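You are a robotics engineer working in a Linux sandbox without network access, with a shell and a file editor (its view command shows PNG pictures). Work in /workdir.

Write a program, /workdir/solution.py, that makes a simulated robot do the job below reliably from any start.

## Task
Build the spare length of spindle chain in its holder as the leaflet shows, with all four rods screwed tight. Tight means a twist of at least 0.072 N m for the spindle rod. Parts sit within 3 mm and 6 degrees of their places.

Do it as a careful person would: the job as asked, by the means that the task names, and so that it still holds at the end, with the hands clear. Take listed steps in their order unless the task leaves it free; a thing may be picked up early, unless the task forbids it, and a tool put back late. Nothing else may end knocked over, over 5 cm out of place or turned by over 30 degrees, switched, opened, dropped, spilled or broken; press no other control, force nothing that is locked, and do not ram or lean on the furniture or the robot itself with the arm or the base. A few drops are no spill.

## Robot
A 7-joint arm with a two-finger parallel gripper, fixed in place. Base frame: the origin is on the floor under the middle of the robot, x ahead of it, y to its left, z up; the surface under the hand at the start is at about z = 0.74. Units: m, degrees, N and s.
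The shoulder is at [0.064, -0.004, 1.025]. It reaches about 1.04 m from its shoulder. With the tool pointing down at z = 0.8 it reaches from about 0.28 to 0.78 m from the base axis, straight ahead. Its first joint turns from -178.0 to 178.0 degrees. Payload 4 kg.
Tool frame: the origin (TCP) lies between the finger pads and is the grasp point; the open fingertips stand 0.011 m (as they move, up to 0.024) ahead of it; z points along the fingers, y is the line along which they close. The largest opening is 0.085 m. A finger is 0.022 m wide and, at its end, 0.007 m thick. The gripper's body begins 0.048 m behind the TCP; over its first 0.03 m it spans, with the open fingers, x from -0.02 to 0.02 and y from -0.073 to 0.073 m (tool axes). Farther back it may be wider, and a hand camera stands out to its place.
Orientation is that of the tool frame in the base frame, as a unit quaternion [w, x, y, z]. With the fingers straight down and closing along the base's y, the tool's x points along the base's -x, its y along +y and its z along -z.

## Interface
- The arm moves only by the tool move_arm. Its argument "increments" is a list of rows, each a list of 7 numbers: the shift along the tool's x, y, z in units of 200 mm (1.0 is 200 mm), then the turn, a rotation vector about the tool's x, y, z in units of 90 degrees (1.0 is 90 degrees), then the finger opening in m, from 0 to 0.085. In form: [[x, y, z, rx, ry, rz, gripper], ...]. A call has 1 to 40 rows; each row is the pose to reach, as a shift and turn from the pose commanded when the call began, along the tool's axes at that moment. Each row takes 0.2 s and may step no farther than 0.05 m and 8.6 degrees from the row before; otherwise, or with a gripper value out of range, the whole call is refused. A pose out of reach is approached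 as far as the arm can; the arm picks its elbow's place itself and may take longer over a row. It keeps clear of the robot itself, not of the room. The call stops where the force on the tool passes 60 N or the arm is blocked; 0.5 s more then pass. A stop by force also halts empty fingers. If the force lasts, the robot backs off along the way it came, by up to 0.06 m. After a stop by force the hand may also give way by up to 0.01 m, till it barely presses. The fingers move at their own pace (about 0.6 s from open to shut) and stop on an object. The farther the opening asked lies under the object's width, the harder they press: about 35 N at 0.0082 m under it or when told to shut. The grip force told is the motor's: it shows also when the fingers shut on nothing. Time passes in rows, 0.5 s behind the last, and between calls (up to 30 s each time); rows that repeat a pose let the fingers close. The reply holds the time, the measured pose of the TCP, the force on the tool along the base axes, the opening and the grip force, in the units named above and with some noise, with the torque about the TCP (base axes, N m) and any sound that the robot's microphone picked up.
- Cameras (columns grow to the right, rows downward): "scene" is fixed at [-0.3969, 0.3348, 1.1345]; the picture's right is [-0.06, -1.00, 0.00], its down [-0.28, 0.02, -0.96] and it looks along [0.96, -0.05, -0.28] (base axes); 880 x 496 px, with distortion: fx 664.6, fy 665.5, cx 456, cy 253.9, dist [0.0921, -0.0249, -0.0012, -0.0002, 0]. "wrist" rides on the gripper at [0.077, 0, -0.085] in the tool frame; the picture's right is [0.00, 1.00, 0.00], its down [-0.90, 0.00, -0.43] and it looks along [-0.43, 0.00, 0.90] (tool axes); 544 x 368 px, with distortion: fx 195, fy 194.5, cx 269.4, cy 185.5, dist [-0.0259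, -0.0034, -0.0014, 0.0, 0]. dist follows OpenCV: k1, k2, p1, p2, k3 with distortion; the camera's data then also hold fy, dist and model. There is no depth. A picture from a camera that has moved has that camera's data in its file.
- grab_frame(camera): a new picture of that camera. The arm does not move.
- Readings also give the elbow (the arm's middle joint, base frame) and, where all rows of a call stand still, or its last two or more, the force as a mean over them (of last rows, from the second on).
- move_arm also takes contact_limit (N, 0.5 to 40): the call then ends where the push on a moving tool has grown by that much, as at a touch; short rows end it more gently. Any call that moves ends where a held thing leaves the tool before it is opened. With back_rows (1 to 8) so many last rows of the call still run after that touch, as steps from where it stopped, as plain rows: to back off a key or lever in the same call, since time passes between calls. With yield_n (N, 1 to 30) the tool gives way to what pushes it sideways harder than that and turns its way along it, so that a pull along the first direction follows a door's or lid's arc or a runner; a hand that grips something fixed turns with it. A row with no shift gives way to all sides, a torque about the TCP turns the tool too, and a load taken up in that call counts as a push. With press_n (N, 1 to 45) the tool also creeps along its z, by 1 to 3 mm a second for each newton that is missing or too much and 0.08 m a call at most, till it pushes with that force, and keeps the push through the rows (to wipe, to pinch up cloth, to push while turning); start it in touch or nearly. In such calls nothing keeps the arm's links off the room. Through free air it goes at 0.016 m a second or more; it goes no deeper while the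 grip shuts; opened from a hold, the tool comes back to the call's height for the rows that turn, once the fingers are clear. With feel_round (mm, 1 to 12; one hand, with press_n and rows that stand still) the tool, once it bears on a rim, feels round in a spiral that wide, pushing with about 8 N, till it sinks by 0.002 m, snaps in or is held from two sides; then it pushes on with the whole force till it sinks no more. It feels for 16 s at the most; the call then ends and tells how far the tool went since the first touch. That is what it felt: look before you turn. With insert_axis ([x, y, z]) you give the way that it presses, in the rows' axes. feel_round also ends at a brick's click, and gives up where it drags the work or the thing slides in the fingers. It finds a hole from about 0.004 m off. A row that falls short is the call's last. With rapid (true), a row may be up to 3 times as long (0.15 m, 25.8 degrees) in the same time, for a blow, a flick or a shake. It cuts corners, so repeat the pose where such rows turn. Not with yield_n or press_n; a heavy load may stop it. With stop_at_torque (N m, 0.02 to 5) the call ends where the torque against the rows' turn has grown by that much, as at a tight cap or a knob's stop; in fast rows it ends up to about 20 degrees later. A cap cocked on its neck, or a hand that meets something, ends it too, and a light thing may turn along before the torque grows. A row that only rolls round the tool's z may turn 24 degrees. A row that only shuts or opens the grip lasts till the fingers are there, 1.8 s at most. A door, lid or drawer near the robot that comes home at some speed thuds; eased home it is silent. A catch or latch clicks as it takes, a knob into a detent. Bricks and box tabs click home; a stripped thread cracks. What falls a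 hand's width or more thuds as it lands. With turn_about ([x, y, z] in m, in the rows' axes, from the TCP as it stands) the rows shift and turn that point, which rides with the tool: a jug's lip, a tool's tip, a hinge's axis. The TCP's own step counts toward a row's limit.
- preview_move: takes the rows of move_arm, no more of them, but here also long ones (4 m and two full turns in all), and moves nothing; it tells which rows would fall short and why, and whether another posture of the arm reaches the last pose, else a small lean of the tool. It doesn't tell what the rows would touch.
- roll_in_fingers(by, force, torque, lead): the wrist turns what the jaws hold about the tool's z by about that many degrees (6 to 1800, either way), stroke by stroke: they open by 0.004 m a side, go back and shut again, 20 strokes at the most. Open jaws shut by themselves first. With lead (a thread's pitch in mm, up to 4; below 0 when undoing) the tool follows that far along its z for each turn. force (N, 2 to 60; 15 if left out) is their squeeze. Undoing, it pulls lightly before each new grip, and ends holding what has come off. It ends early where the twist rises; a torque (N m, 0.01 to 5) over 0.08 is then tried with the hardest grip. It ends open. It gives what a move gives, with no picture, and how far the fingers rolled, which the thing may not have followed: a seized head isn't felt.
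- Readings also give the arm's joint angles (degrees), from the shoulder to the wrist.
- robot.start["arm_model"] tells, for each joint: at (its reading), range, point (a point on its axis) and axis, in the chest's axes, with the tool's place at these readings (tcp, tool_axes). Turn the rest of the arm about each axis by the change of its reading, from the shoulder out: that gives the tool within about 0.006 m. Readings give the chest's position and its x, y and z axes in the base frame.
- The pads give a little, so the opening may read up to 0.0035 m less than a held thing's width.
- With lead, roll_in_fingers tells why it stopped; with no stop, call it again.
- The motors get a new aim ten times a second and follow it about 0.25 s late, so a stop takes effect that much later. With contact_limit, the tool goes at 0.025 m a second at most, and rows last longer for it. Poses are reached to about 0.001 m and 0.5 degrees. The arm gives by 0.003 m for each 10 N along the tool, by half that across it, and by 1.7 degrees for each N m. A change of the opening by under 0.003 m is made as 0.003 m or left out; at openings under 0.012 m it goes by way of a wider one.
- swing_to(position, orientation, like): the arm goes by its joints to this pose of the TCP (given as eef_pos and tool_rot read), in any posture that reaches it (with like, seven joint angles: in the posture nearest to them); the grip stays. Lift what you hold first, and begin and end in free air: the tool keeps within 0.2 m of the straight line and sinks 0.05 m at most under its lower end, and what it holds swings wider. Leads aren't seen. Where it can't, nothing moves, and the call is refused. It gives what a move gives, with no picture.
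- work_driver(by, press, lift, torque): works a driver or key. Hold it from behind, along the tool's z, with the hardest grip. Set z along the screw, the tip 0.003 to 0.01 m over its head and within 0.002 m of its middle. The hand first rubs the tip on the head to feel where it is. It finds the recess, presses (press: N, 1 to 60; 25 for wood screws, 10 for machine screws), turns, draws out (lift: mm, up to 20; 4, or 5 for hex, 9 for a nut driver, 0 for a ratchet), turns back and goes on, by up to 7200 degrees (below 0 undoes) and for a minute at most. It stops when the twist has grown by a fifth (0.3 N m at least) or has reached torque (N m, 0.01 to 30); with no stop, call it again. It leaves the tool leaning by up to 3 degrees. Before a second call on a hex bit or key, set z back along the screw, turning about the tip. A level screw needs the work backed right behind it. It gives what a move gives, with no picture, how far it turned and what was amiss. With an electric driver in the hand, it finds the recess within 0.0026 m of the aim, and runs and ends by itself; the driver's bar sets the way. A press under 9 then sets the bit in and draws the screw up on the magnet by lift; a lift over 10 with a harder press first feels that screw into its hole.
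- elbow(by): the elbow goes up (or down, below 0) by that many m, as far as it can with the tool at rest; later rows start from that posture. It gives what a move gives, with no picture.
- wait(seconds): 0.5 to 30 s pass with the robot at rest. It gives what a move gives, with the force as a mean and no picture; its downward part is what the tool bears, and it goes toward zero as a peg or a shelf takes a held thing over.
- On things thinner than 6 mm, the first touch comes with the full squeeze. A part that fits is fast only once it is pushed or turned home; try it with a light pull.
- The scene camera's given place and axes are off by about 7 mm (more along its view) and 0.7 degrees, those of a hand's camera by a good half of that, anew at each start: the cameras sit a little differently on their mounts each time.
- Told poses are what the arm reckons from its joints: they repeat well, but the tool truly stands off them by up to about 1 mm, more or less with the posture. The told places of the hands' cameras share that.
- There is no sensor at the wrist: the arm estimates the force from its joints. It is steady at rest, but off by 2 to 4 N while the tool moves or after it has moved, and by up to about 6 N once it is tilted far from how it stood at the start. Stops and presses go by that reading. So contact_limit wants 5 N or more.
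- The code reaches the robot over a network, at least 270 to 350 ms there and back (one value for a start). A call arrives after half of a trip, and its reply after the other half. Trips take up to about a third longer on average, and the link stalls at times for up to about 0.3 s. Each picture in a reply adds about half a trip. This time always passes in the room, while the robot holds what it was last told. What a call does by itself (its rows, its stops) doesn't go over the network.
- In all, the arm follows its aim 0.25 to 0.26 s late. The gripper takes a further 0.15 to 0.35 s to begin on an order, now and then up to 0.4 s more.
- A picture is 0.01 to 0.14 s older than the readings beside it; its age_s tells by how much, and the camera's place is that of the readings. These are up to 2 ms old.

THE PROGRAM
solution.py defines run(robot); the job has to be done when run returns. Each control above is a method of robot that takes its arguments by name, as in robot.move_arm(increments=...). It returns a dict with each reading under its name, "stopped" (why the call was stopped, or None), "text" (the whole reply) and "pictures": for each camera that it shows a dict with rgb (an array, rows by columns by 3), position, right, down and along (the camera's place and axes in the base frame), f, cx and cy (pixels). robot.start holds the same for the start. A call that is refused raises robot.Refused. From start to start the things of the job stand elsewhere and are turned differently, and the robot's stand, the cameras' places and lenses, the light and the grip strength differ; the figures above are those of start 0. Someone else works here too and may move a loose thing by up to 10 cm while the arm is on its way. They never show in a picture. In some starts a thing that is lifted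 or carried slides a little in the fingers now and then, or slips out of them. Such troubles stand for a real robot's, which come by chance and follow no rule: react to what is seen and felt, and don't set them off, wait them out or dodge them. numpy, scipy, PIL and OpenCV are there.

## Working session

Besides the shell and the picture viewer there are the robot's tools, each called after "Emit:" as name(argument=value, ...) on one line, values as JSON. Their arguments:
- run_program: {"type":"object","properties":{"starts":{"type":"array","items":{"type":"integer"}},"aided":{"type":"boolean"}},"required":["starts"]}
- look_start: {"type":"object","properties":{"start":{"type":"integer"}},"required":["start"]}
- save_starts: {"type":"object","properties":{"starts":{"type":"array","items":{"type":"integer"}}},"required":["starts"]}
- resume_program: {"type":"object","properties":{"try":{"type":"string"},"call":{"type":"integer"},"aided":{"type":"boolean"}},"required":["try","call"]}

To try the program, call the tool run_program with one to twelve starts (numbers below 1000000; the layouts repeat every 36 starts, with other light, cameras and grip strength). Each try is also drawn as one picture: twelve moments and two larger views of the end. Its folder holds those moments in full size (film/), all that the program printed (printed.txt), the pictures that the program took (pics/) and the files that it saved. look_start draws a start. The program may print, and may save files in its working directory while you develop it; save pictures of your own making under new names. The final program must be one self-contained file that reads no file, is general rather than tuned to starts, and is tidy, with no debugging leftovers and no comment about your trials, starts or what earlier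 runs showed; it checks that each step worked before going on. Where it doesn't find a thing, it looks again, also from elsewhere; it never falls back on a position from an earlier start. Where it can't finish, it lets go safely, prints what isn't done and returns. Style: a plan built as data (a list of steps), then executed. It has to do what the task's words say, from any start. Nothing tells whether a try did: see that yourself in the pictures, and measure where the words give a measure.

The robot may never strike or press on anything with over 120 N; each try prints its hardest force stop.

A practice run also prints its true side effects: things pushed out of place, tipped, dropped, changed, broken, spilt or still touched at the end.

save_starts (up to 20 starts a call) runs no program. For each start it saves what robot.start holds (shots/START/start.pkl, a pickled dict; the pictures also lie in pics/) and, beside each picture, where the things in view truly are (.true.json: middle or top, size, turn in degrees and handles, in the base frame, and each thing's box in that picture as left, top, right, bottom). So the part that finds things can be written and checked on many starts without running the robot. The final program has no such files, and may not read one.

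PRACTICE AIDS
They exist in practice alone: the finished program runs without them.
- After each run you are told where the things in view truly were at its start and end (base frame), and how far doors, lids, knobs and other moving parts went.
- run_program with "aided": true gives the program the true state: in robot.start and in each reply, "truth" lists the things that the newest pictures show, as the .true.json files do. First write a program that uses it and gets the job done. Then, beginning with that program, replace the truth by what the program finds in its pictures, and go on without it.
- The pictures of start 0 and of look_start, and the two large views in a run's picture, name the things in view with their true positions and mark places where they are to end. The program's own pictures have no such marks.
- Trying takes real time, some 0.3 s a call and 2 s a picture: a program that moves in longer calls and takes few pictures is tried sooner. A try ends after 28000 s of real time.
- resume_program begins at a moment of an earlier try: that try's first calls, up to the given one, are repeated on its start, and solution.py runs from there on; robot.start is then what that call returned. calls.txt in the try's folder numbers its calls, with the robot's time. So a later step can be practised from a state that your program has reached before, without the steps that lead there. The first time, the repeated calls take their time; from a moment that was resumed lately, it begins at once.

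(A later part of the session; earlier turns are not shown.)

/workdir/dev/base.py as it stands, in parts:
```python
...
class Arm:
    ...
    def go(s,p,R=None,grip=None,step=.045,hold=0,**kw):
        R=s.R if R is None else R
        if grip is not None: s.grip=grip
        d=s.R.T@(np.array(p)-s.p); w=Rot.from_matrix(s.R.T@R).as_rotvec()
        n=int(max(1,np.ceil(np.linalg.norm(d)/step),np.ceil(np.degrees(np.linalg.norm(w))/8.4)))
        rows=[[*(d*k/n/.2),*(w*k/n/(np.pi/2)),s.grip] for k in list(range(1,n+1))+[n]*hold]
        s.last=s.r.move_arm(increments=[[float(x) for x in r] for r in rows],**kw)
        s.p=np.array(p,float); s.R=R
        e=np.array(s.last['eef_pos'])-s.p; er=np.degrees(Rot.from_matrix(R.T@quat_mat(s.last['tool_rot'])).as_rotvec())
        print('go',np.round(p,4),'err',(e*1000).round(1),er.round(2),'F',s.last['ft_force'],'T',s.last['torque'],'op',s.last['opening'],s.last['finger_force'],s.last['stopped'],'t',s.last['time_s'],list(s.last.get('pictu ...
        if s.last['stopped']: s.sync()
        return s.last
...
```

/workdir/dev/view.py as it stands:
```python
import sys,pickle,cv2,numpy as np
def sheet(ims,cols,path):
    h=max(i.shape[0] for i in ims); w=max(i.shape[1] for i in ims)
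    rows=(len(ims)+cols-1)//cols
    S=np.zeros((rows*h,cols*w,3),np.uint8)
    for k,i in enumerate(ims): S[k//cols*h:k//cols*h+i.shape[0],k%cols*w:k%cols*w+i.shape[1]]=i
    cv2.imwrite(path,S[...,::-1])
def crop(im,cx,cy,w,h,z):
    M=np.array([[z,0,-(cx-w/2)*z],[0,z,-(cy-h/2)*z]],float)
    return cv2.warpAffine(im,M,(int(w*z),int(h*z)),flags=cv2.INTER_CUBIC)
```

Emit:
run_program(starts=[0,6], aided=true)

```text
start 0: the program ran to its end; ended at 75 s after 58 calls; force stops 0; side effects: none; picture: runs/004_start0/film.png
truly, at the start (base frame, m): inner link middle [0.363, 0.163, 0.748], turned -109.0 degrees; pin link middle [0.527, 0.381, 0.755], turned -20.0 degrees; steel bush middle [0.401, 0.241, 0.748], turned 59.0 degrees; outer plate middle [0.391, 0.437, 0.754], turned -39.0 degrees; pin link middle [0.267, 0.265, 0.755], turned 146.0 degrees; steel bush middle [0.295, 0.503, 0.748], turned 70.0 degrees; outer plate middle [0.416, 0.458, 0.754], turned -45.0 degrees; spindle collar middle [0.292, 0.309, 0.751], turned 141.0 degrees; spindle collar middle [0.565, 0.087, 0.751], turned 139.0 degrees; spindle collar middle [0.472, 0.053, 0.751], turned 48.0 degrees; spindle collar middle [0.561, 0.286, 0.751], turned -3.0 degrees; spindle rod middle [0.621, 0.235, 0.811], turned 135.0 degrees; spindle rod middle [0.655, 0.201, 0.811], turned 135.0 degrees; spindle rod middle [0.689, 0.167, 0.811], turned 135.0 degrees; spindle rod middle [0.723, 0.133, 0.811], turned 135.0 degrees
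truly, at the end (base frame, m): inner link middle [0.363, 0.163, 0.748], turned -109.0 degrees; pin link middle [0.527, 0.381, 0.755], turned -20.0 degrees; steel bush middle [0.401, 0.241, 0.748], turned 59.0 degrees; outer plate middle [0.391, 0.437, 0.754], turned -39.0 degrees; pin link middle [0.267, 0.265, 0.755], turned 146.0 degrees; steel bush middle [0.295, 0.503, 0.748], turned 70.0 degrees; outer plate middle [0.416, 0.458, 0.754], turned -45.0 degrees; spindle collar middle [0.292, 0.309, 0.751], turned 141.0 degrees; spindle collar middle [0.565, 0.087, 0.751], turned 139.0 degrees; spindle collar middle [0.472, 0.053, 0.751], turned 48.0 degrees; spindle collar middle [0.561, 0.286, 0.751], turned -3.0 degrees; spindle rod middle [0.689, 0.167, 0.811], turned 135.0 degrees; spindle rod middle [0.723, 0.133, 0.811], turned 135.0 degrees; leaflet middle [0.707, 0.46, 0.873], turned -42.0 degrees; sample cover middle [0.803, 0.025, 0.755], turned 45.0 degrees
3, 0.2, 1.2] T [0.05, 0.27, 0.03] op 0.0851 0.1 None t 49.8 []
go [0.4743 0.2971 0.8   ] err [ 0.7 -0.6 -0.5] [ 0.11 -0.04  0.03] F [2.2, 0.1, 1.3] T [0.08, 0.25, 0.04] op 0.0851 0.1 None t 50.9 []
go [0.474  0.2971 0.8   ] err [-0.4 -0.4 -0.6] [ 0.11 -0.04  0.03] F [2.2, 0.1, 1.4] T [0.1, 0.27, 0.03] op 0.0851 0.1 None t 52.1 []
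go [0.4737 0.2971 0.8   ] err [-0.  -0.4 -0.5] [ 0.11 -0.04  0.03] F [1.9, 0.0, 1.4] T [0.12, 0.23, 0.03] op 0.0851 0.0 None t 53.2 []
go [0.4737 0.2976 0.8   ] err [ 0.4 -0.  -0.5] [-0.04 -0.11  0.03] F [2.3, 0.1, 1.5] T [0.11, 0.26, 0.06] op 0.0851 0.2 None t 54.3 []
go [0.4737 0.2981 0.8   ] err [ 0.4 -0.6 -0.5] [ 0.11 -0.04  0.03] F [2.0, 0.1, 1.4] T [0.11, 0.21, 0.06] op 0.0851 0.0 None t 55.4 []
go [0.4737 0.2976 0.8   ] err [ 0.3 -0.2 -0.7] [ 0.11 -0.04  0.03] F [2.3, -0.1, 1.4] T [0.12, 0.26, 0.02] op 0.0851 0.1 None t 56.6 []
go [0.4737 0.2971 0.8   ] err [ 0.4  0.4 -0.6] [-0.04 -0.11  0.03] F [2.3, -0.1, 1.4] T [0.13, 0.26, 0.03] op 0.0851 0.0 None t 57.7 []
go [0.4737 0.2966 0.8   ] err [ 0.3  0.1 -0.5] [ 0.11 -0.04  0.03] F [1.5, 0.7, 1.0] T [0.0, 0.15, 0.04] op 0.0851 0.1 None t 58.9 []
go [0.4737 0.2966 0.795 ] err [ 0.5  0.3 -0.1] [-0.04 -0.11  0.03] F [1.6, 0.7, 2.1] T [-0.06, 0.11, 0.01] op 0.0851 0.0 None t 60.1 []
go [0.4737 0.2966 0.79  ] err [ 0.7  0.3 -0.6] [ 0.11 -0.04  0.03] F [1.2, 0.4, 2.0] T [0.01, 0.2, -0.01] op 0.0851 0.1 None t 61.2 []
go [0.4737 0.2966 0.795 ] err [ 0.2  0.1 -0.3] [-0.04 -0.11  0.03] F [1.4, -0.6, 0.8] T [0.21, 0.29, -0.07] op 0.0851 0.1 None t 62.4 []
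go [0.4737 0.2966 0.79  ] err [ 0.7  0.2 -0.2] [ 0.11 -0.04  0.03] F [0.0, -0.3, 1.3] T [0.1, 0.15, -0.02] op 0.0851 0.1 None t 63.5 []
go [0.4737 0.2966 0.79  ] err [0.7 0.3 0.1] [-0.04 -0.11  0.03] F [-0.1, -0.2, 1.4] T [0.11, 0.13, -0.01] op 0.0851 0.1 None t 64.6 []
go [0.4737 0.2966 0.79  ] err [0.7 0.2 0. ] [ 0.11 -0.04  0.03] F [0.1, -0.1, 1.4] T [0.09, 0.16, -0.02] op 0.0851 0.0 None t 65.7 []
go [0.474  0.2971 0.83  ] err [0.2 0.2 0.5] [-0.04 -0.11  0.03] F [1.1, -0.3, 0.9] T [-0.06, 0.07, -0.08] op 0.0851 0.1 None t 66.7 []
go [0.4422 0.2229 0.8   ] err [ 0.1 -0.1 -0.5] [ 0.11 -0.04  0.03] F [-0.3, 0.2, 1.0] T [0.03, -0.05, 0.12] op 0.0851 0.1 None t 68.7 []
go [0.4422 0.2229 0.8   ] err [ 0.1  0.  -0.5] [ 0.11 -0.04  0.03] F [-0.2, 0.2, 0.9] T [0.04, -0.04, 0.12] op 0.0499 0.0 None t 71.5 []
go [0.4422 0.2229 0.8   ] err [ 0.1  0.  -0.5] [ 0.11 -0.04  0.03] F [-0.2, 0.3, 0.8] T [0.03, -0.04, 0.13] op 0.02 0.1 None t 74.5 []

start 6: the program ran to its end; ended at 73 s after 58 calls; force stops 0; side effects: none; picture: runs/004_start6/film.png
truly, at the start (base frame, m): inner link middle [0.414, 0.549, 0.748], turned -101.0 degrees; pin link middle [0.402, 0.422, 0.755], turned 176.0 degrees; steel bush middle [0.669, 0.362, 0.748], turned -118.0 degrees; outer plate middle [0.489, 0.461, 0.754], turned -45.0 degrees; pin link middle [0.341, 0.373, 0.755], turned -167.0 degrees; steel bush middle [0.439, 0.361, 0.748], turned -15.0 degrees; outer plate middle [0.522, 0.494, 0.754], turned -45.0 degrees; spindle collar middle [0.543, 0.258, 0.751], turned 25.0 degrees; spindle collar middle [0.437, 0.183, 0.751], turned 38.0 degrees; spindle collar middle [0.62, 0.173, 0.751], turned -141.0 degrees; spindle collar middle [0.749, 0.153,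 0.751], turned 90.0 degrees; spindle rod middle [0.727, 0.27, 0.811], turned 135.0 degrees; spindle rod middle [0.761, 0.236, 0.811], turned 135.0 degrees; spindle rod middle [0.795, 0.202, 0.811], turned 135.0 degrees; spindle rod middle [0.829, 0.168, 0.811], turned 135.0 degrees
truly, at the end (base frame, m): pin link middle [0.402, 0.422, 0.755], turned 176.0 degrees; steel bush middle [0.669, 0.362, 0.748], turned -118.0 degrees; pin link middle [0.341, 0.373, 0.755], turned -167.0 degrees; steel bush middle [0.439, 0.361, 0.748], turned -15.0 degrees; outer plate middle [0.522, 0.494, 0.754], turned -45.0 degrees; spindle collar middle [0.543, 0.258, 0.751], turned 25.0 degrees; spindle collar middle [0.437, 0.183, 0.751], turned 38.0 degrees; spindle collar middle [0.62, 0.173, 0.751], turned -141.0 degrees; spindle collar middle [0.749, 0.153, 0.751], turned 90.0 degrees; spindle rod middle [0.727, 0.27, 0.811], turned 135.0 degrees; spindle rod middle [0.761, 0.236, 0.811], turned 135.0 degrees; spindle rod middle [0.795, 0.202, 0.811], turned 135.0 degrees; spindle rod middle [0.829, 0.168, 0.811], turned 135.0 degrees; leaflet middle [0.811, 0.406, 0.873], turned -43.0 degrees; sample cover middle [0.909, 0.06, 0.755], turned 45.0 degrees
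5803 0.3321 0.8   ] err [-1.8 -1.9 -2.7] [-3.4   0.17  0.07] F [-3.3, 0.6, 2.0] T [-0.24, -0.41, -0.19] op 0.0853 0.0 None t 50.5 []
go [0.58   0.3321 0.8   ] err [-3.  -1.2 -2.4] [-3.4   0.17  0.07] F [-4.3, -0.7, -0.3] T [-0.01, -0.54, -0.22] op 0.0853 0.1 None t 51.6 []
go [0.5797 0.3321 0.8   ] err [-2.6 -1.3 -2.4] [-3.4   0.17  0.07] F [-4.3, -0.6, -0.4] T [-0.03, -0.54, -0.23] op 0.0853 0.0 None t 52.6 []
go [0.5797 0.3326 0.8   ] err [-2.6 -1.8 -2.4] [-3.4   0.17  0.07] F [-4.3, -0.6, -0.3] T [-0.02, -0.55, -0.23] op 0.0853 0.1 None t 53.6 []
go [0.5797 0.3331 0.8   ] err [-2.7 -1.2 -2.6] [-3.4   0.17  0.07] F [-4.4, -1.2, 0.2] T [0.07, -0.57, -0.25] op 0.0853 0.0 None t 54.6 []
go [0.5797 0.3326 0.8   ] err [-2.3 -1.9 -2.9] [-3.4   0.17  0.07] F [-4.0, -1.1, 0.8] T [0.05, -0.51, -0.2] op 0.0853 0.0 None t 55.6 []
go [0.5797 0.3321 0.8   ] err [-2.3 -1.3 -2.7] [-3.4   0.17  0.07] F [-4.0, -1.1, 0.8] T [0.05, -0.51, -0.2] op 0.0853 0.1 None t 56.6 []
go [0.5797 0.3316 0.8   ] err [-2.2 -2.  -2.8] [-3.4   0.17  0.07] F [-4.1, -0.6, 0.1] T [-0.02, -0.51, -0.25] op 0.0853 0.0 None t 57.6 []
go [0.5797 0.3316 0.795 ] err [-2.  -1.3 -2.3] [-3.4   0.17  0.07] F [-3.2, -0.2, 1.8] T [-0.06, -0.39, -0.24] op 0.0853 0.0 None t 58.6 []
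go [0.5797 0.3316 0.79  ] err [-1.6 -1.4 -2.3] [-3.4   0.17  0.07] F [-2.2, -0.8, 0.0] T [0.07, -0.19, -0.17] op 0.0853 0.1 None t 60.4 []
go [0.5797 0.3316 0.795 ] err [-1.8 -1.7 -1.3] [-3.51  0.21 -0.03] F [-2.3, -0.6, -0.8] T [0.02, -0.21, -0.28] op 0.0853 0.0 None t 61.5 []
go [0.5797 0.3316 0.79  ] err [-2.1 -1.6 -2. ] [-3.47  0.32  0.07] F [-2.8, 1.0, 1.0] T [-0.23, -0.37, -0.08] op 0.0853 0.1 None t 62.6 []
go [0.5797 0.3316 0.79  ] err [-2.2 -1.6 -2. ] [-3.4   0.17  0.07] F [-3.0, 1.0, 0.5] T [-0.23, -0.37, -0.06] op 0.0853 0.0 None t 63.6 []
go [0.5797 0.3316 0.79  ] err [-2.2 -1.6 -2.1] [-3.4   0.17  0.07] F [-3.1, 1.0, 0.4] T [-0.24, -0.38, -0.06] op 0.0853 0.0 None t 64.6 []
go [0.58   0.3321 0.83  ] err [-3.5 -3.4 -1.8] [-3.51  0.21 -0.03] F [-1.7, -1.1, 0.3] T [0.14, -0.14, -0.1] op 0.0853 0.0 None t 65.6 []
go [0.5482 0.2579 0.8   ] err [-2.1 -2.1 -5.8] [-3.36  0.28 -0.03] F [-1.5, 1.0, 0.2] T [-0.23, -0.1, -0.24] op 0.0853 0.0 None t 67.4 []
go [0.5482 0.2579 0.8   ] err [-2.1 -2.  -5.9] [-3.36  0.28 -0.03] F [-1.5, 1.0, 0.1] T [-0.23, -0.1, -0.24] op 0.0504 0.2 None t 69.9 []
go [0.5482 0.2579 0.8   ] err [-2.1 -2.  -5.9] [-3.36  0.28 -0.03] F [-1.4, 1.1, 0.2] T [-0.23, -0.09, -0.25] op 0.0203 0.1 None t 72.5 []
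```

```bash
cd /workdir; cut -c1-110 runs/004_start6/printed.txt | head -36; cut -c1-110 runs/004_start0/printed.txt | head -36 | tail -5; grep -n -i "short\|reach" runs/004_start6/*.txt | head
```

```text
go [0.61   0.3321 0.9   ] err [ 0.8 -0.2  0.7] [ 0.23  0.23 -0.11] F [-1.1, -0.4, -0.3] T [-0.04, -0.13, -0.15
[30.2, 53.4, -2.1, 48.7, 1.7, 78.2, 148.3] [350.0, -30.0]
go [0.6096 0.3373 0.81  ] err [-0.2  0.4  0.2] [ 0.12 -0.1   0.24] F [-2.1, -1.0, 0.0] T [0.12, -0.22, -0.03] 
[30.1, 58.2, -3.5, 55.7, 3.5, 66.0, 156.4] [360.0, -30.0]
go [0.5734 0.3321 0.8352] err [ 0.1 -1.2  0.7] [ 0.02 -0.18  0.11] F [-1.3, -1.1, 0.1] T [0.0, -0.06, -0.14] o
[48.3, 42.3, 12.2, 93.0, 17.7, 27.1, 124.7] [360.0, -80.0]
go [0.6012 0.3109 0.81  ] err [-0.5  0.9  0.6] [-0.04 -0.11  0.03] F [-1.7, -0.5, 0.0] T [0.04, -0.19, -0.21] 
[33.2, 55.0, 7.5, 62.8, -6.9, 62.5, 109.2] [310.0, -90.0]
go [0.6182 0.3279 0.8158] err [-3.  -3.  -1.4] [-3.6  -0.06  0.06] F [-3.2, 0.8, 1.2] T [-0.09, -0.35, 0.12] o
[32.6, 79.6, 9.6, 8.1, -5.3, 108.3, 104.5] [280.0, -70.0]
go [0.5843 0.294  0.8158] err [-3.2 -2.2 -3.3] [-3.38 -0.04 -0.1 ] F [-1.3, 0.5, -1.3] T [-0.03, -0.28, -0.13]
[22.7, 41.9, -3.9, 98.7, -16.6, 18.1, 124.8] [340.0, -120.0]
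go [0.58   0.3021 0.81  ] err [-2.5 -3.1 -3.5] [-2.75  2.27 -0.16] F [-2.5, -0.7, 0.9] T [0.04, -0.37, -0.16] 
[41.2, 51.0, 22.4, 75.9, -22.6, 54.0, 76.2] [270.0, -150.0]
go [0.5588 0.3109 0.81  ] err [-2.4 -2.8 -3.8] [ 0.15  3.54 -0.07] F [-2.1, -0.8, 0.8] T [0.12, -0.17, -0.02] 
[48.8, 51.5, 33.2, 79.4, -32.8, 55.3, 37.0] [230.0, -200.0]
go [0.5588 0.3109 0.9   ] err [-6.1 -5.6 -5.7] [ 0.09  3.39 -0.07] F [-2.1, 1.0, 0.4] T [-0.02, -0.31, -0.16] 
[50.4, 44.8, 36.9, 75.3, -29.1, 65.8, 34.1] [230.0, -200.0]
go [0.576  0.3281 0.8447] err [-3.6 -3.8 -3.5] [ 0.04  3.47 -0.15] F [-1.0, -0.9, 1.5] T [0.26, -0.17, -0.04] 
[45.1, 62.5, 35.3, 47.2, -26.7, 87.9, 25.1] [210.0, -170.0]
go [0.55   0.3321 0.82  ] err [-3.4 -3.  -4.2] [2.41 2.63 0.11] F [-2.4, -0.7, 0.4] T [0.26, -0.25, -0.13] op 
[55.9, 53.5, 43.4, 78.6, -40.8, 60.1, -5.7] [180.0, -240.0]
go [0.5588 0.3533 0.81  ] err [-2.9 -2.3 -2.1] [ 3.39  0.09 -0.03] F [-1.6, -1.1, -0.1] T [0.18, -0.03, -0.03]
[59.2, 59.2, 51.9, 73.7, -48.9, 66.0, -49.0] [130.0, -290.0]
go [0.58   0.3621 0.81  ] err [-2.9 -2.7 -1.5] [ 2.43 -2.27  0.  ] F [-2.0, -0.7, -0.7] T [0.06, -0.15, -0.12]
[59.1, 64.0, 59.1, 67.6, -55.3, 72.4, -93.3] [80.0, -330.0]
go [0.55   0.3321 0.85  ] err [-4.9 -3.8 -3.5] [2.52 2.06 0.  ] F [-2.3, -0.9, 0.6] T [0.17, -0.22, -0.18] op 
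[56.2, 51.3, 44.9, 77.0, -39.4, 64.1, -6.6] [180.0, -240.0]
go [0.58   0.3021 0.85  ] err [-4.4 -3.7 -3.6] [-2.35  2.51 -0.16] F [-2.2, 0.2, 2.2] T [-0.16, -0.34, -0.23] 
[41.2, 47.8, 22.8, 74.2, -21.0, 58.8, 75.0] [270.0, -150.0]
go [0.6012 0.3109 0.85  ] err [-4.4 -3.7 -2.8] [-3.4   0.17 -0.08] F [-2.5, -1.0, 0.1] T [0.15, -0.24, -0.06] 
[34.9, 49.7, 12.1, 67.5, -12.0, 60.8, 113.5] [320.0, -100.0]
go [0.58   0.3321 0.8   ] err [-2.8 -1.6 -2.2] [-3.4   0.17  0.07] F [-3.7, -0.4, 2.0] T [-0.06, -0.49, -0.17]
small moves
go [0.5803 0.3321 0.8   ] err [-3.3 -1.4 -2.7] [-3.4   0.17  0.07] F [-3.2, 0.0, 1.7] T [-0.1, -0.43, -0.16] o
go [0.5806 0.3321 0.8   ] err [-2.  -2.  -2.6] [-3.4   0.17  0.07] F [-3.3, 0.7, 2.0] T [-0.25, -0.41, -0.18] 
[41.9, 39.7, 15.7, 88.8, -12.3, 53.3, 112.7] [330.0, -120.0]
go [0.474  0.2971 0.8   ] err [-0.1 -0.5 -1. ] [ 0.06 -0.15  0.03] F [2.6, 0.6, 1.4] T [0.06, 0.35, -0.04] op 
small moves
go [0.4743 0.2971 0.8   ] err [-0.2 -0.5 -0.6] [-0.04 -0.11  0.03] F [2.8, 0.4, 1.5] T [0.09, 0.38, -0.02] op 
go [0.4746 0.2971 0.8   ] err [ 0.6 -0.6 -0.5] [-0.04 -0.11  0.03] F [2.2, 0.3, 1.3] T [0.05, 0.24, 0.03] op 0
```

```bash
cd /workdir; cat > dev/v0.py <<'E'
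import pickle, numpy as np, cv2
from scipy.spatial.transform import Rotation as Rot
from scipy.optimize import least_squares
from scipy.ndimage import map_coordinates
from base import quat_mat
def rv(v): return cv2.Rodrigues(np.asarray(v,float))[0]
def rz(a): c,s=np.cos(a),np.sin(a); return np.array([[c,-s,0],[s,c,0],[0,0,1.]])
class View:
    def __init__(s,pic,mount):
        s.rgb=pic['rgb']; s.img=s.rgb.astype(np.float32); s.p0=np.array(pic['position']); 
        U,_,V=np.linalg.svd(np.array([pic['right'],pic['down'],pic['along']]).T); s.R0=U@V
        s.f=np.array([pic['f'],pic['fy']]); s.c=np.array([pic['cx'],pic['cy']]); s.k=pic['dist']; s.mount=mount
    def pose(s):
        m=s.mount; return s.p0+s.R0@m[:3], s.R0@rv(m[3:6])
    def project(s,X):
        p,R=s.pose(); Y=(X-p)@R; x=Y[...,0]/Y[...,2]; y=Y[...,1]/Y[...,2]; r=x*x+y*y; k=s.k
        g=1+r*(k[0]+r*(k[1]+r*k[4]))
        return np.stack([x*g+2*k[2]*x*y+k[3]*(r+2*x*x),y*g+k[2]*(r+2*y*y)+2*k[3]*x*y],-1)*s.f*(1+s.mount[6])+s.c+s.mount[7:9]
    def ortho(s,c,yaw,w,h,res=.0002):
        x,y=np.meshgrid(np.arange(-w/2,w/2,res),np.arange(h/2,-h/2,-res))
        X=np.stack([x,y,0*x],-1)@rz(yaw).T+c; u=s.project(X).astype(np.float32)
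        return cv2.remap(s.rgb,u[...,0],u[...,1],cv2.INTER_CUBIC)
def edges(v,P,N,r,feat,sign=-1):
    "P 3D points, N outward 3D normals; returns target pixels, normals, strength"
    u=v.project(P); T=np.cross(N,[0,0,1.]); t=v.project(P+T*1e-4)-u; t/=np.linalg.norm(t,axis=1)[:,None]
    n=np.stack([t[:,1],-t[:,0]],1); n*=np.sign(((v.project(P+N*1e-4)-u)*n).sum(1))[:,None]
    o=np.arange(-r-1,r+1.01,.25); q=u[:,None]+o[None,:,None]*n[:,None]
    pr=map_coordinates(feat,[q[...,1],q[...,0]],order=3,prefilter=False,mode='nearest')
    g=sign*(pr[:,4:]-pr[:,:-4]); o=o[2:-2]
    k=g[:,1:-1].argmax(1)+1; i=np.arange(len(P)); a,b,c=g[i,k-1],g[i,k],g[i,k+1]
    d=o[k]+.25*np.clip(.5*(a-c)/(a-2*b+c-1e-9),-1,1)
    ok=(u[:,0]>5)&(u[:,0]<539)&(u[:,1]>5)&(u[:,1]<363)
    return u+d[:,None]*n,n,b*ok
def rect(L,W,z,n=40):
    a=np.linspace(-.47,.47,n); b=np.linspace(-.42,.42,n//2)
    P=np.vstack([np.stack([a*L,0*a+s*W/2,0*a+z],1) for s in(1,-1)]+[np.stack([0*b+s*L/2,b*W,0*b+z],1) for s in(1,-1)])
    N=np.vstack([np.tile([0,s,0.],(n,1)) for s in(1,-1)]+[np.tile([s,0,0.],(n//2,1)) for s in(1,-1)])
    return P,N
E
cat > dev/cal0.py <<'E'
import sys
from v0 import *
from view import *
for run,rack in (('004_start0',(.67175,.18385)),('004_start6',(.7778,.2192))):
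  for mode in ('R','G-R'):
    S=pickle.load(open(f'runs/{run}/shots.pkl','rb'))[:16]
    m=np.zeros(9); V=[View(s['pictures']['wrist'],m) for s in S]
    u=np.array([-.7071,.7071]); v=np.array([.7071,.7071]); H=np.array(rack)+.22*u-.06*v
    x=np.array([*H,.75,np.radians(-45),.166,.06,0,0,0,0,0,0,0,0,0])
    def model(x):
        P,N=rect(x[4],x[5],0); R=rz(x[3]); return P@R.T+x[:3],N@R.T
    for it,r in enumerate((16,14,10,8,6,4,3,2,2,2)):
        P,N=model(x); obs=[]
        for w in V:
            f=w.img[...,0] if mode=='R' or r>4 else w.img[...,0]-w.img[...,1]*.7
            q,n,b=edges(w,P,N,r,f); uu=w.project(P)
            ok=(b>(8 if mode=='R' or r>4 else 3))&((uu[:,1]<205)|(abs(uu[:,0]-270)<55)); obs.append((q,n,ok))
        def res(x):
            m[:]=x[6:]; P,_=model(x)
            return np.concatenate([((w.project(P)-q)*n).sum(1)[ok] for w,(q,n,ok) in zip(V,obs)]+[x[12:15]*[1e5,1e3,1e3]*(1 if it<8 else 1e-4)])
        x=least_squares(res,x,loss='cauchy',f_scale=r/5,x_scale=[1e-3]*13+[1,1]).x; e=res(x)
        if it in(7,9): print(run,mode,it,'loc',((x[:2]-rack)@u*1000).round(2),((x[:2]-rack)@v*1000).round(2),(x[[2,4,5]]*1000).round(2),np.degrees(x[3]).round(2),'mount',(x[6:9]*1000).round(2),np.degrees(x[9:12]).round(2),x[12:].round(4),'mad',np.median(abs(e)).round(3))
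        if it==7 and mode=='R': pickle.dump(x,open(f'runs/{run}/cal.pkl','wb'))
    P,_=model(x); print([ float(np.median(abs(((w.project(P)-q)*n).sum(1)[ok])).round(2)) for w,(q,n,ok) in zip(V,obs)])
E
cd dev; ln -sf ../runs runs; ln -sf ../pics pics; ln -sf ../shots shots; python3 cal0.py
```

```text
004_start0 R 7 loc 214.87 -70.63 [751.4  178.05  58.93] -44.8 mount [3.09 3.9  8.7 ] [-0.18 -0.12 -0.44] [ 0. -0. -0.] mad 0.181
004_start0 R 9 loc 214.87 -70.65 [751.47 178.69  59.16] -44.79 mount [2.9  3.78 8.61] [-0.   -0.32 -0.43] [-0.0023 -1.0088 -0.9159] mad 0.176
[0.27, 0.12, 0.21, 0.13, 0.38, 0.16, 0.23, 0.15, 0.16, 0.16, 0.21, 0.27, 0.14, 0.13, 0.23, 0.18]
004_start0 G-R 7 loc 214.89 -70.62 [751.39 178.53  59.22] -44.79 mount [3.14 3.93 8.55] [-0.17 -0.13 -0.43] [ 0. -0. -0.] mad 0.169
004_start0 G-R 9 loc 214.89 -70.65 [751.46 179.21  59.46] -44.8 mount [2.95 3.81 8.38] [ 0.01 -0.34 -0.41] [-0.0019 -1.0132 -0.9819] mad 0.171
[0.26, 0.16, 0.19, 0.13, 0.31, 0.17, 0.12, 0.12, 0.14, 0.17, 0.21, 0.19, 0.15, 0.13, 0.2, 0.17]
004_start6 R 7 loc 214.83 -71.3 [751.54 178.92  59.33] -44.18 mount [ -4.51  -1.37 -13.35] [-0.21  0.63 -1.08] [ 0. -0. -0.] mad 0.187
004_start6 R 9 loc 214.88 -71.28 [751.55 178.71  59.27] -44.23 mount [ -4.61  -1.3  -13.47] [-0.21  0.41 -1.03] [ 0.0018 -0.8873  0.0739] mad 0.183
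[0.18, 0.11, 0.25, 0.13, 0.41, 0.12, 0.19, 0.14, 0.19, 0.27, 0.14, 0.22, 0.14, 0.27, 0.17, 0.15]
004_start6 G-R 7 loc 214.85 -71.28 [751.53 179.29  59.54] -44.19 mount [ -4.53  -1.35 -13.42] [-0.21  0.63 -1.05] [ 0. -0. -0.] mad 0.183
004_start6 G-R 9 loc 214.89 -71.26 [751.54 179.08  59.48] -44.25 mount [ -4.64  -1.28 -13.57] [-0.21  0.41 -1.  ] [ 0.0019 -0.9156  0.0848] mad 0.179
[0.16, 0.14, 0.27, 0.14, 0.34, 0.12, 0.18, 0.14, 0.17, 0.25, 0.13, 0.19, 0.16, 0.25, 0.16, 0.16]
```

```bash
cd /workdir/dev; cat > cal1.py <<'E'
from v0 import *
from view import *
x=pickle.load(open('runs/004_start0/cal.pkl','rb')); m=x[6:].copy()
S=pickle.load(open('runs/004_start0/shots.pkl','rb'))[:16]+pickle.load(open('runs/003_start0/shots.pkl','rb'))[1:5]
V=[View(s['pictures']['wrist'],m) for s in S]
def grid(im,w,h,res):
    im=im.copy()
    for a in np.arange(-.09,.091,.005):
        px=int(round((a+w/2)/res)); py=int(round((h/2-a)/res)); L=14 if abs(a*1000)%10<.1 or abs(a*1000)%10>9.9 else 7
        cv2.line(im,(px,0),(px,L),(255,0,0)); cv2.line(im,(0,py),(L,py),(255,0,0))
    return im
ims=[]
for z in (.0,.003,.005,.007):
    o=np.median([w.ortho(x[:3]+[0,0,z],x[3],.14,.034,.0001).astype(float) for w in V],0)
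    o=np.clip((o-80)*2.2,0,255).astype(np.uint8); ims.append(grid(o,.14,.034,.0001))
sheet(ims,1,'pics/a.png')
E
python3 cal1.py
```

```text
(no output)
```

View /workdir/pics/a.png

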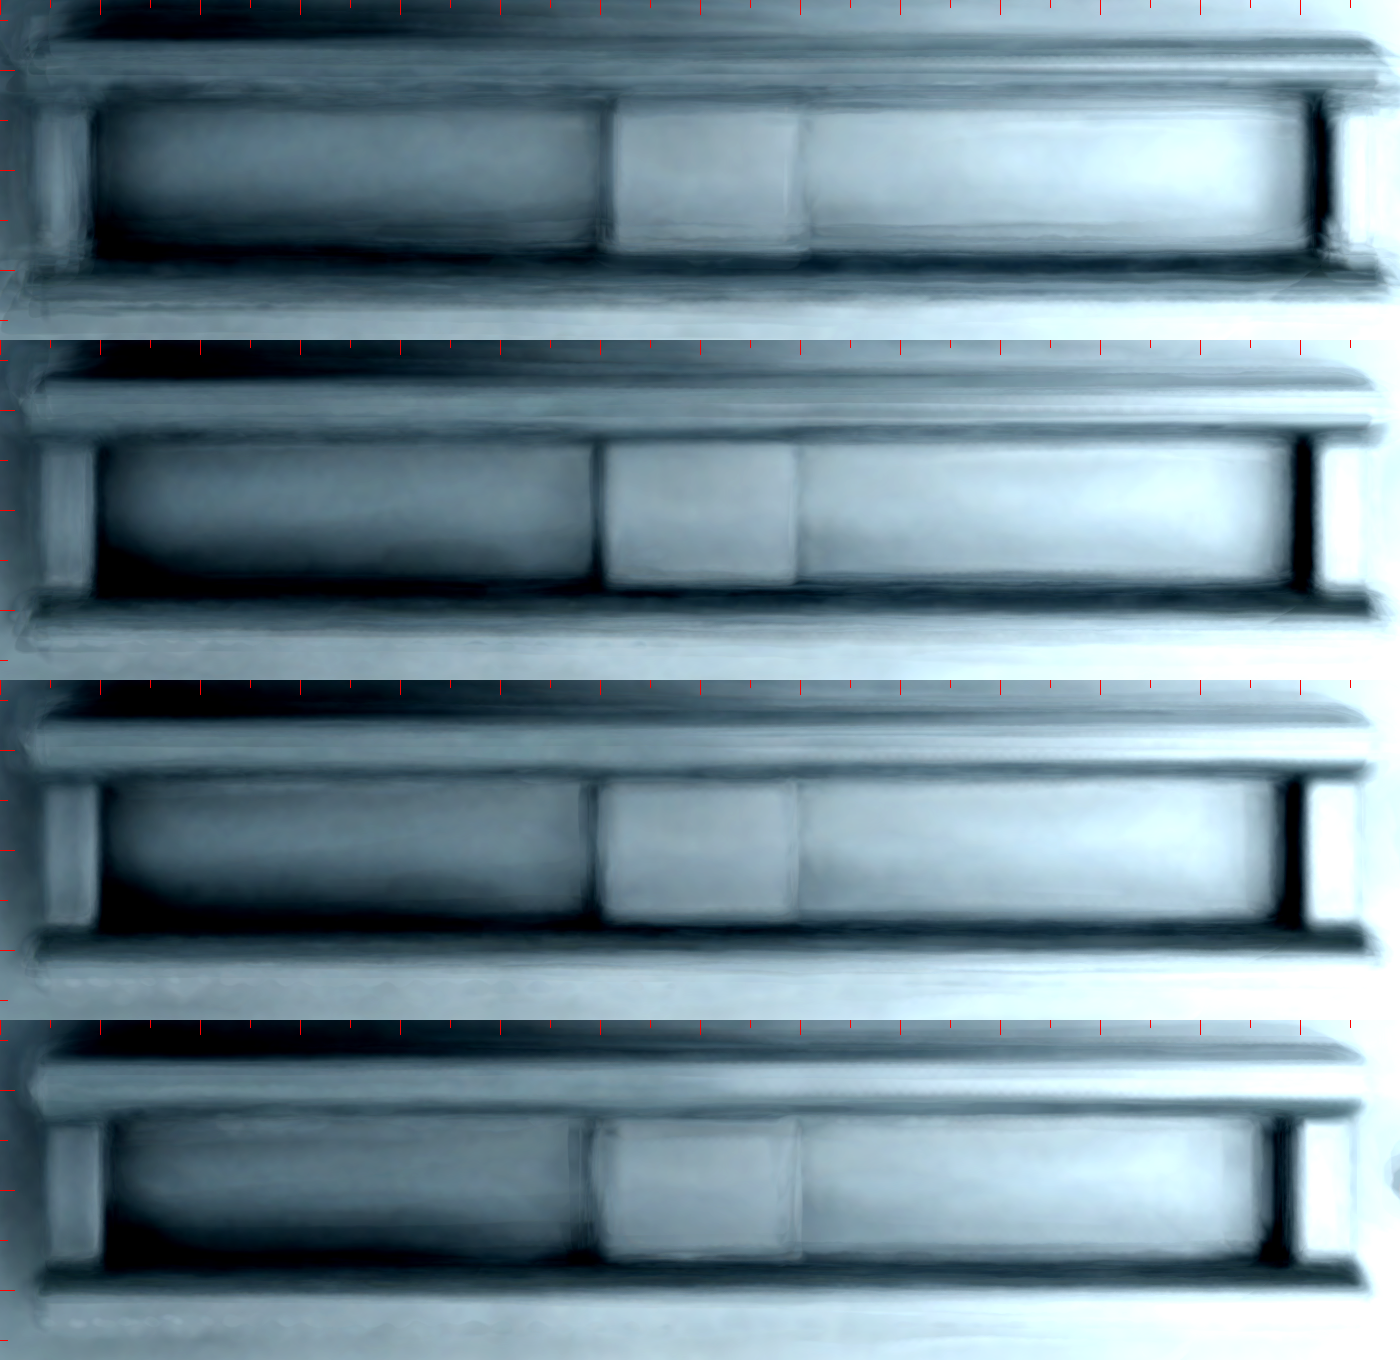

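```bash
cd /workdir/dev; cat > cal2.py <<'E'
from v0 import *
from view import *
x=pickle.load(open('runs/004_start0/cal.pkl','rb')); m=x[6:].copy()
S=pickle.load(open('runs/003_start0/shots.pkl','rb'))[:-1]
V=[View(s['pictures']['wrist'],m) for s in S]
def grid(im,w,h,res):
    im=im.copy()
    for a in np.arange(-.09,.091,.005):
        px=int(round((a+w/2)/res)); py=int(round((h/2-a)/res)); L=14 if abs(a*1000)%10<.1 or abs(a*1000)%10>9.9 else 7
        cv2.line(im,(px,0),(px,L),(255,0,0)); cv2.line(im,(0,py),(L,py),(255,0,0))
    return im
ims=[]
for k,c,y in ((5,(.363,.163,.757),-109),(6,(.363,.163,.757),-109),(7,(.401,.241,.757),0),(8,(.292,.309,.762),0),(9,(.267,.265,.743),146),(10,(.267,.265,.771),146),(11,(.416,.458,.756),-45),(12,(.416,.458,.756),-45)):
    ims.append(grid(V[k].ortho(np.array(c)-[0,0,.0005],np.radians(y),.06,.026,.0001),.06,.026,.0001))
sheet(ims,2,'pics/a.png')
# vertical slices through the pins and the rods
def vert(w,c,yaw,W,z0,z1,res):
    a,z=np.meshgrid(np.arange(-W/2,W/2,res),np.arange(z1,z0,-res)); X=np.stack([c[0]+a*np.cos(yaw),c[1]+a*np.sin(yaw),z],-1); u=w.project(X).astype(np.float32)
    im=cv2.remap(w.rgb,u[...,0],u[...,1],cv2.INTER_CUBIC)
    for zz in np.arange(.74,z1,.01): py=int((z1-zz)/res); cv2.line(im,(0,py),(12,py),(255,0,0))
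    for aa in np.arange(-.05,.051,.005): px=int((aa+W/2)/res); cv2.line(im,(px,0),(px,8),(255,0,0))
    return im
a=vert(V[16],(.672,.184),np.radians(135),.09,.735,.89,.0002); a=np.clip((a/255.)**.6*255,0,255).astype(np.uint8)
b=vert(V[9],(.267,.265),np.radians(146),.06,.735,.7815,.00006)
sheet([np.hstack([a,b[:a.shape[0]]])],1,'pics/b.png')
E
python3 cal2.py
```

```text
Traceback (most recent call last):
  File "/workdir/dev/cal2.py", line 25, in <module>
    sheet([np.hstack([a,b[:a.shape[0]]])],1,'pics/b.png')
           ~~~~~~~~~^^^^^^^^^^^^^^^^^^^^
ValueError: all the input array dimensions except for the concatenation axis must match exactly, but along dimension 0, the array at index 0 has size 776 and the array at index 1 has size 775
```

View /workdir/pics/a.png

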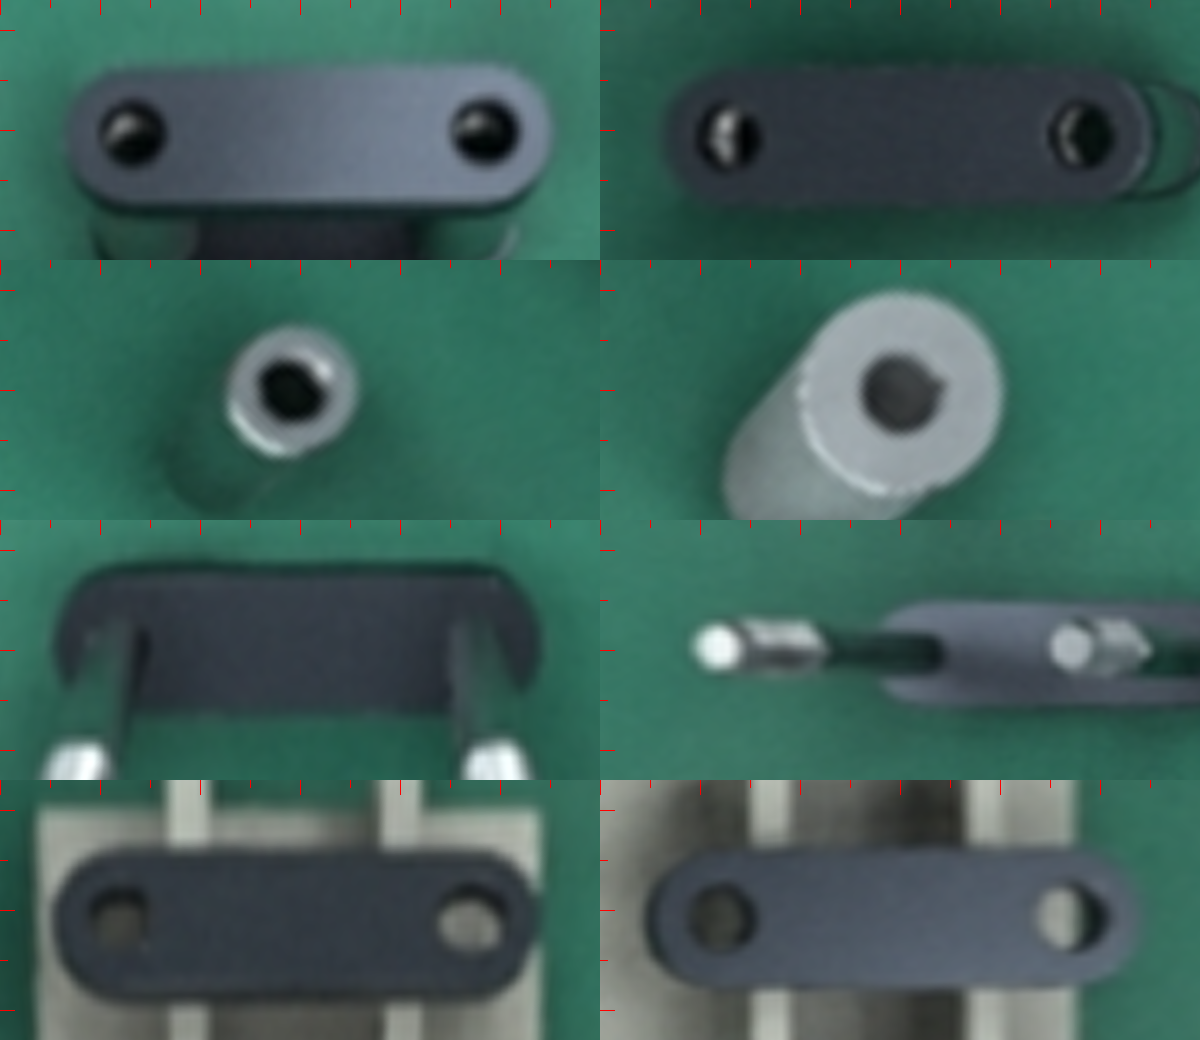

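View /workdir/pics/b.png

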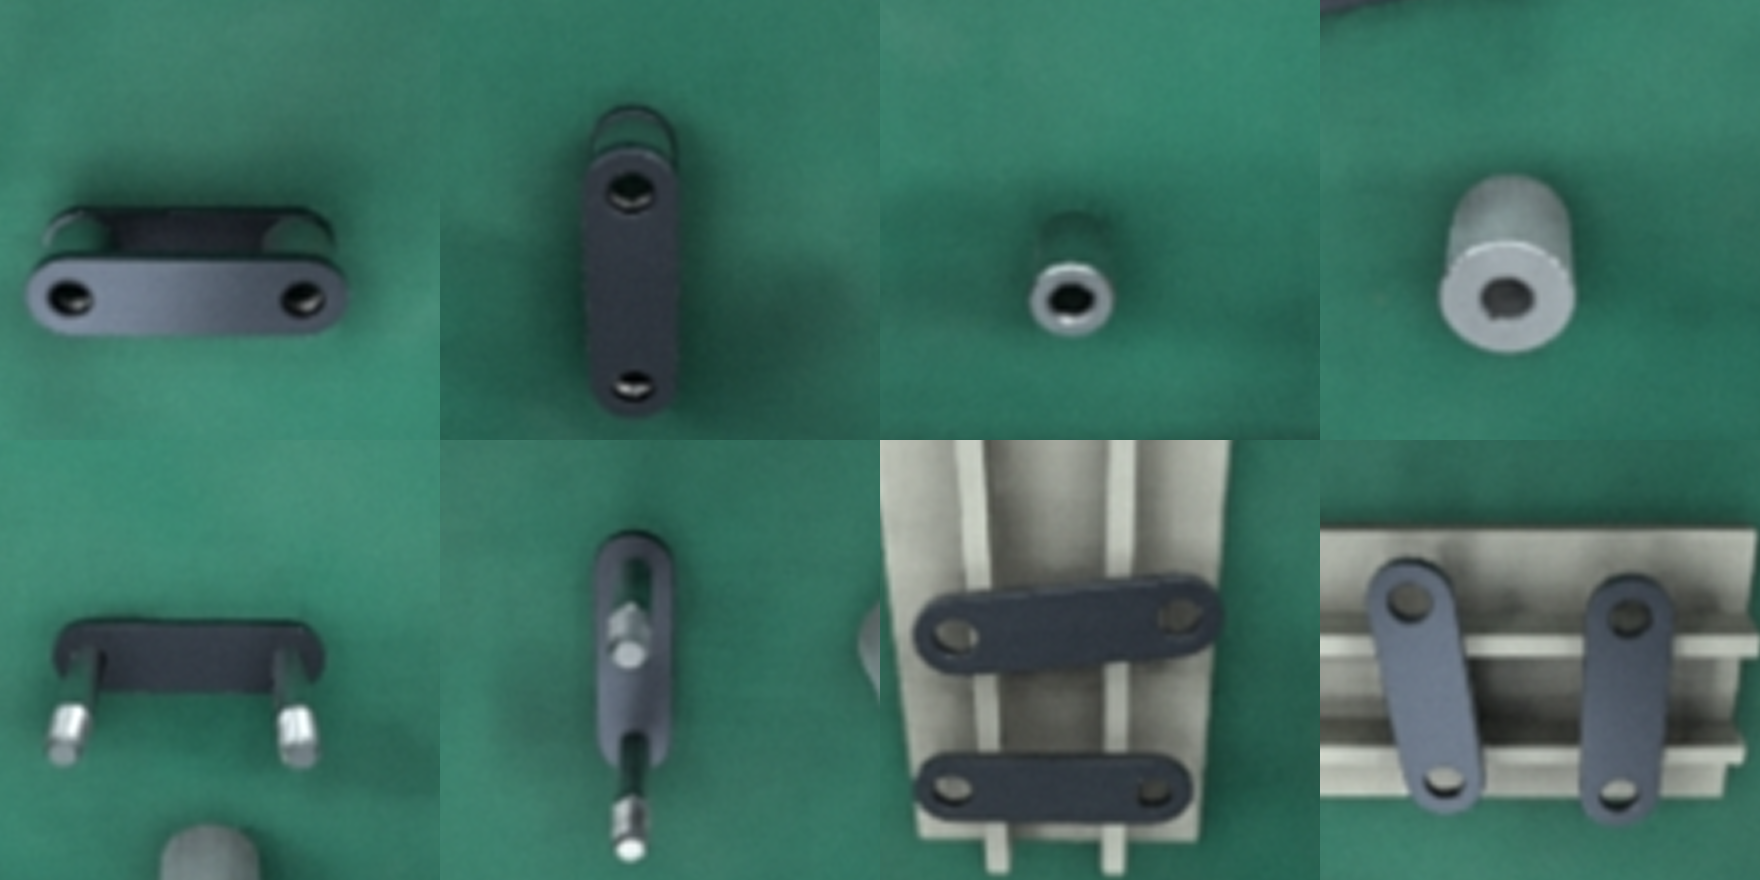

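```bash
cd /workdir/dev; sed -i "s/sheet(\[np.hstack(\[a,b\[:a.shape\[0\]\]\])\],1,'pics\/b.png')/sheet([np.hstack([a[:770],b[:770]])],1,'pics\/b.png')/" cal2.py; python3 cal2.py
```

```text
(no output)
```

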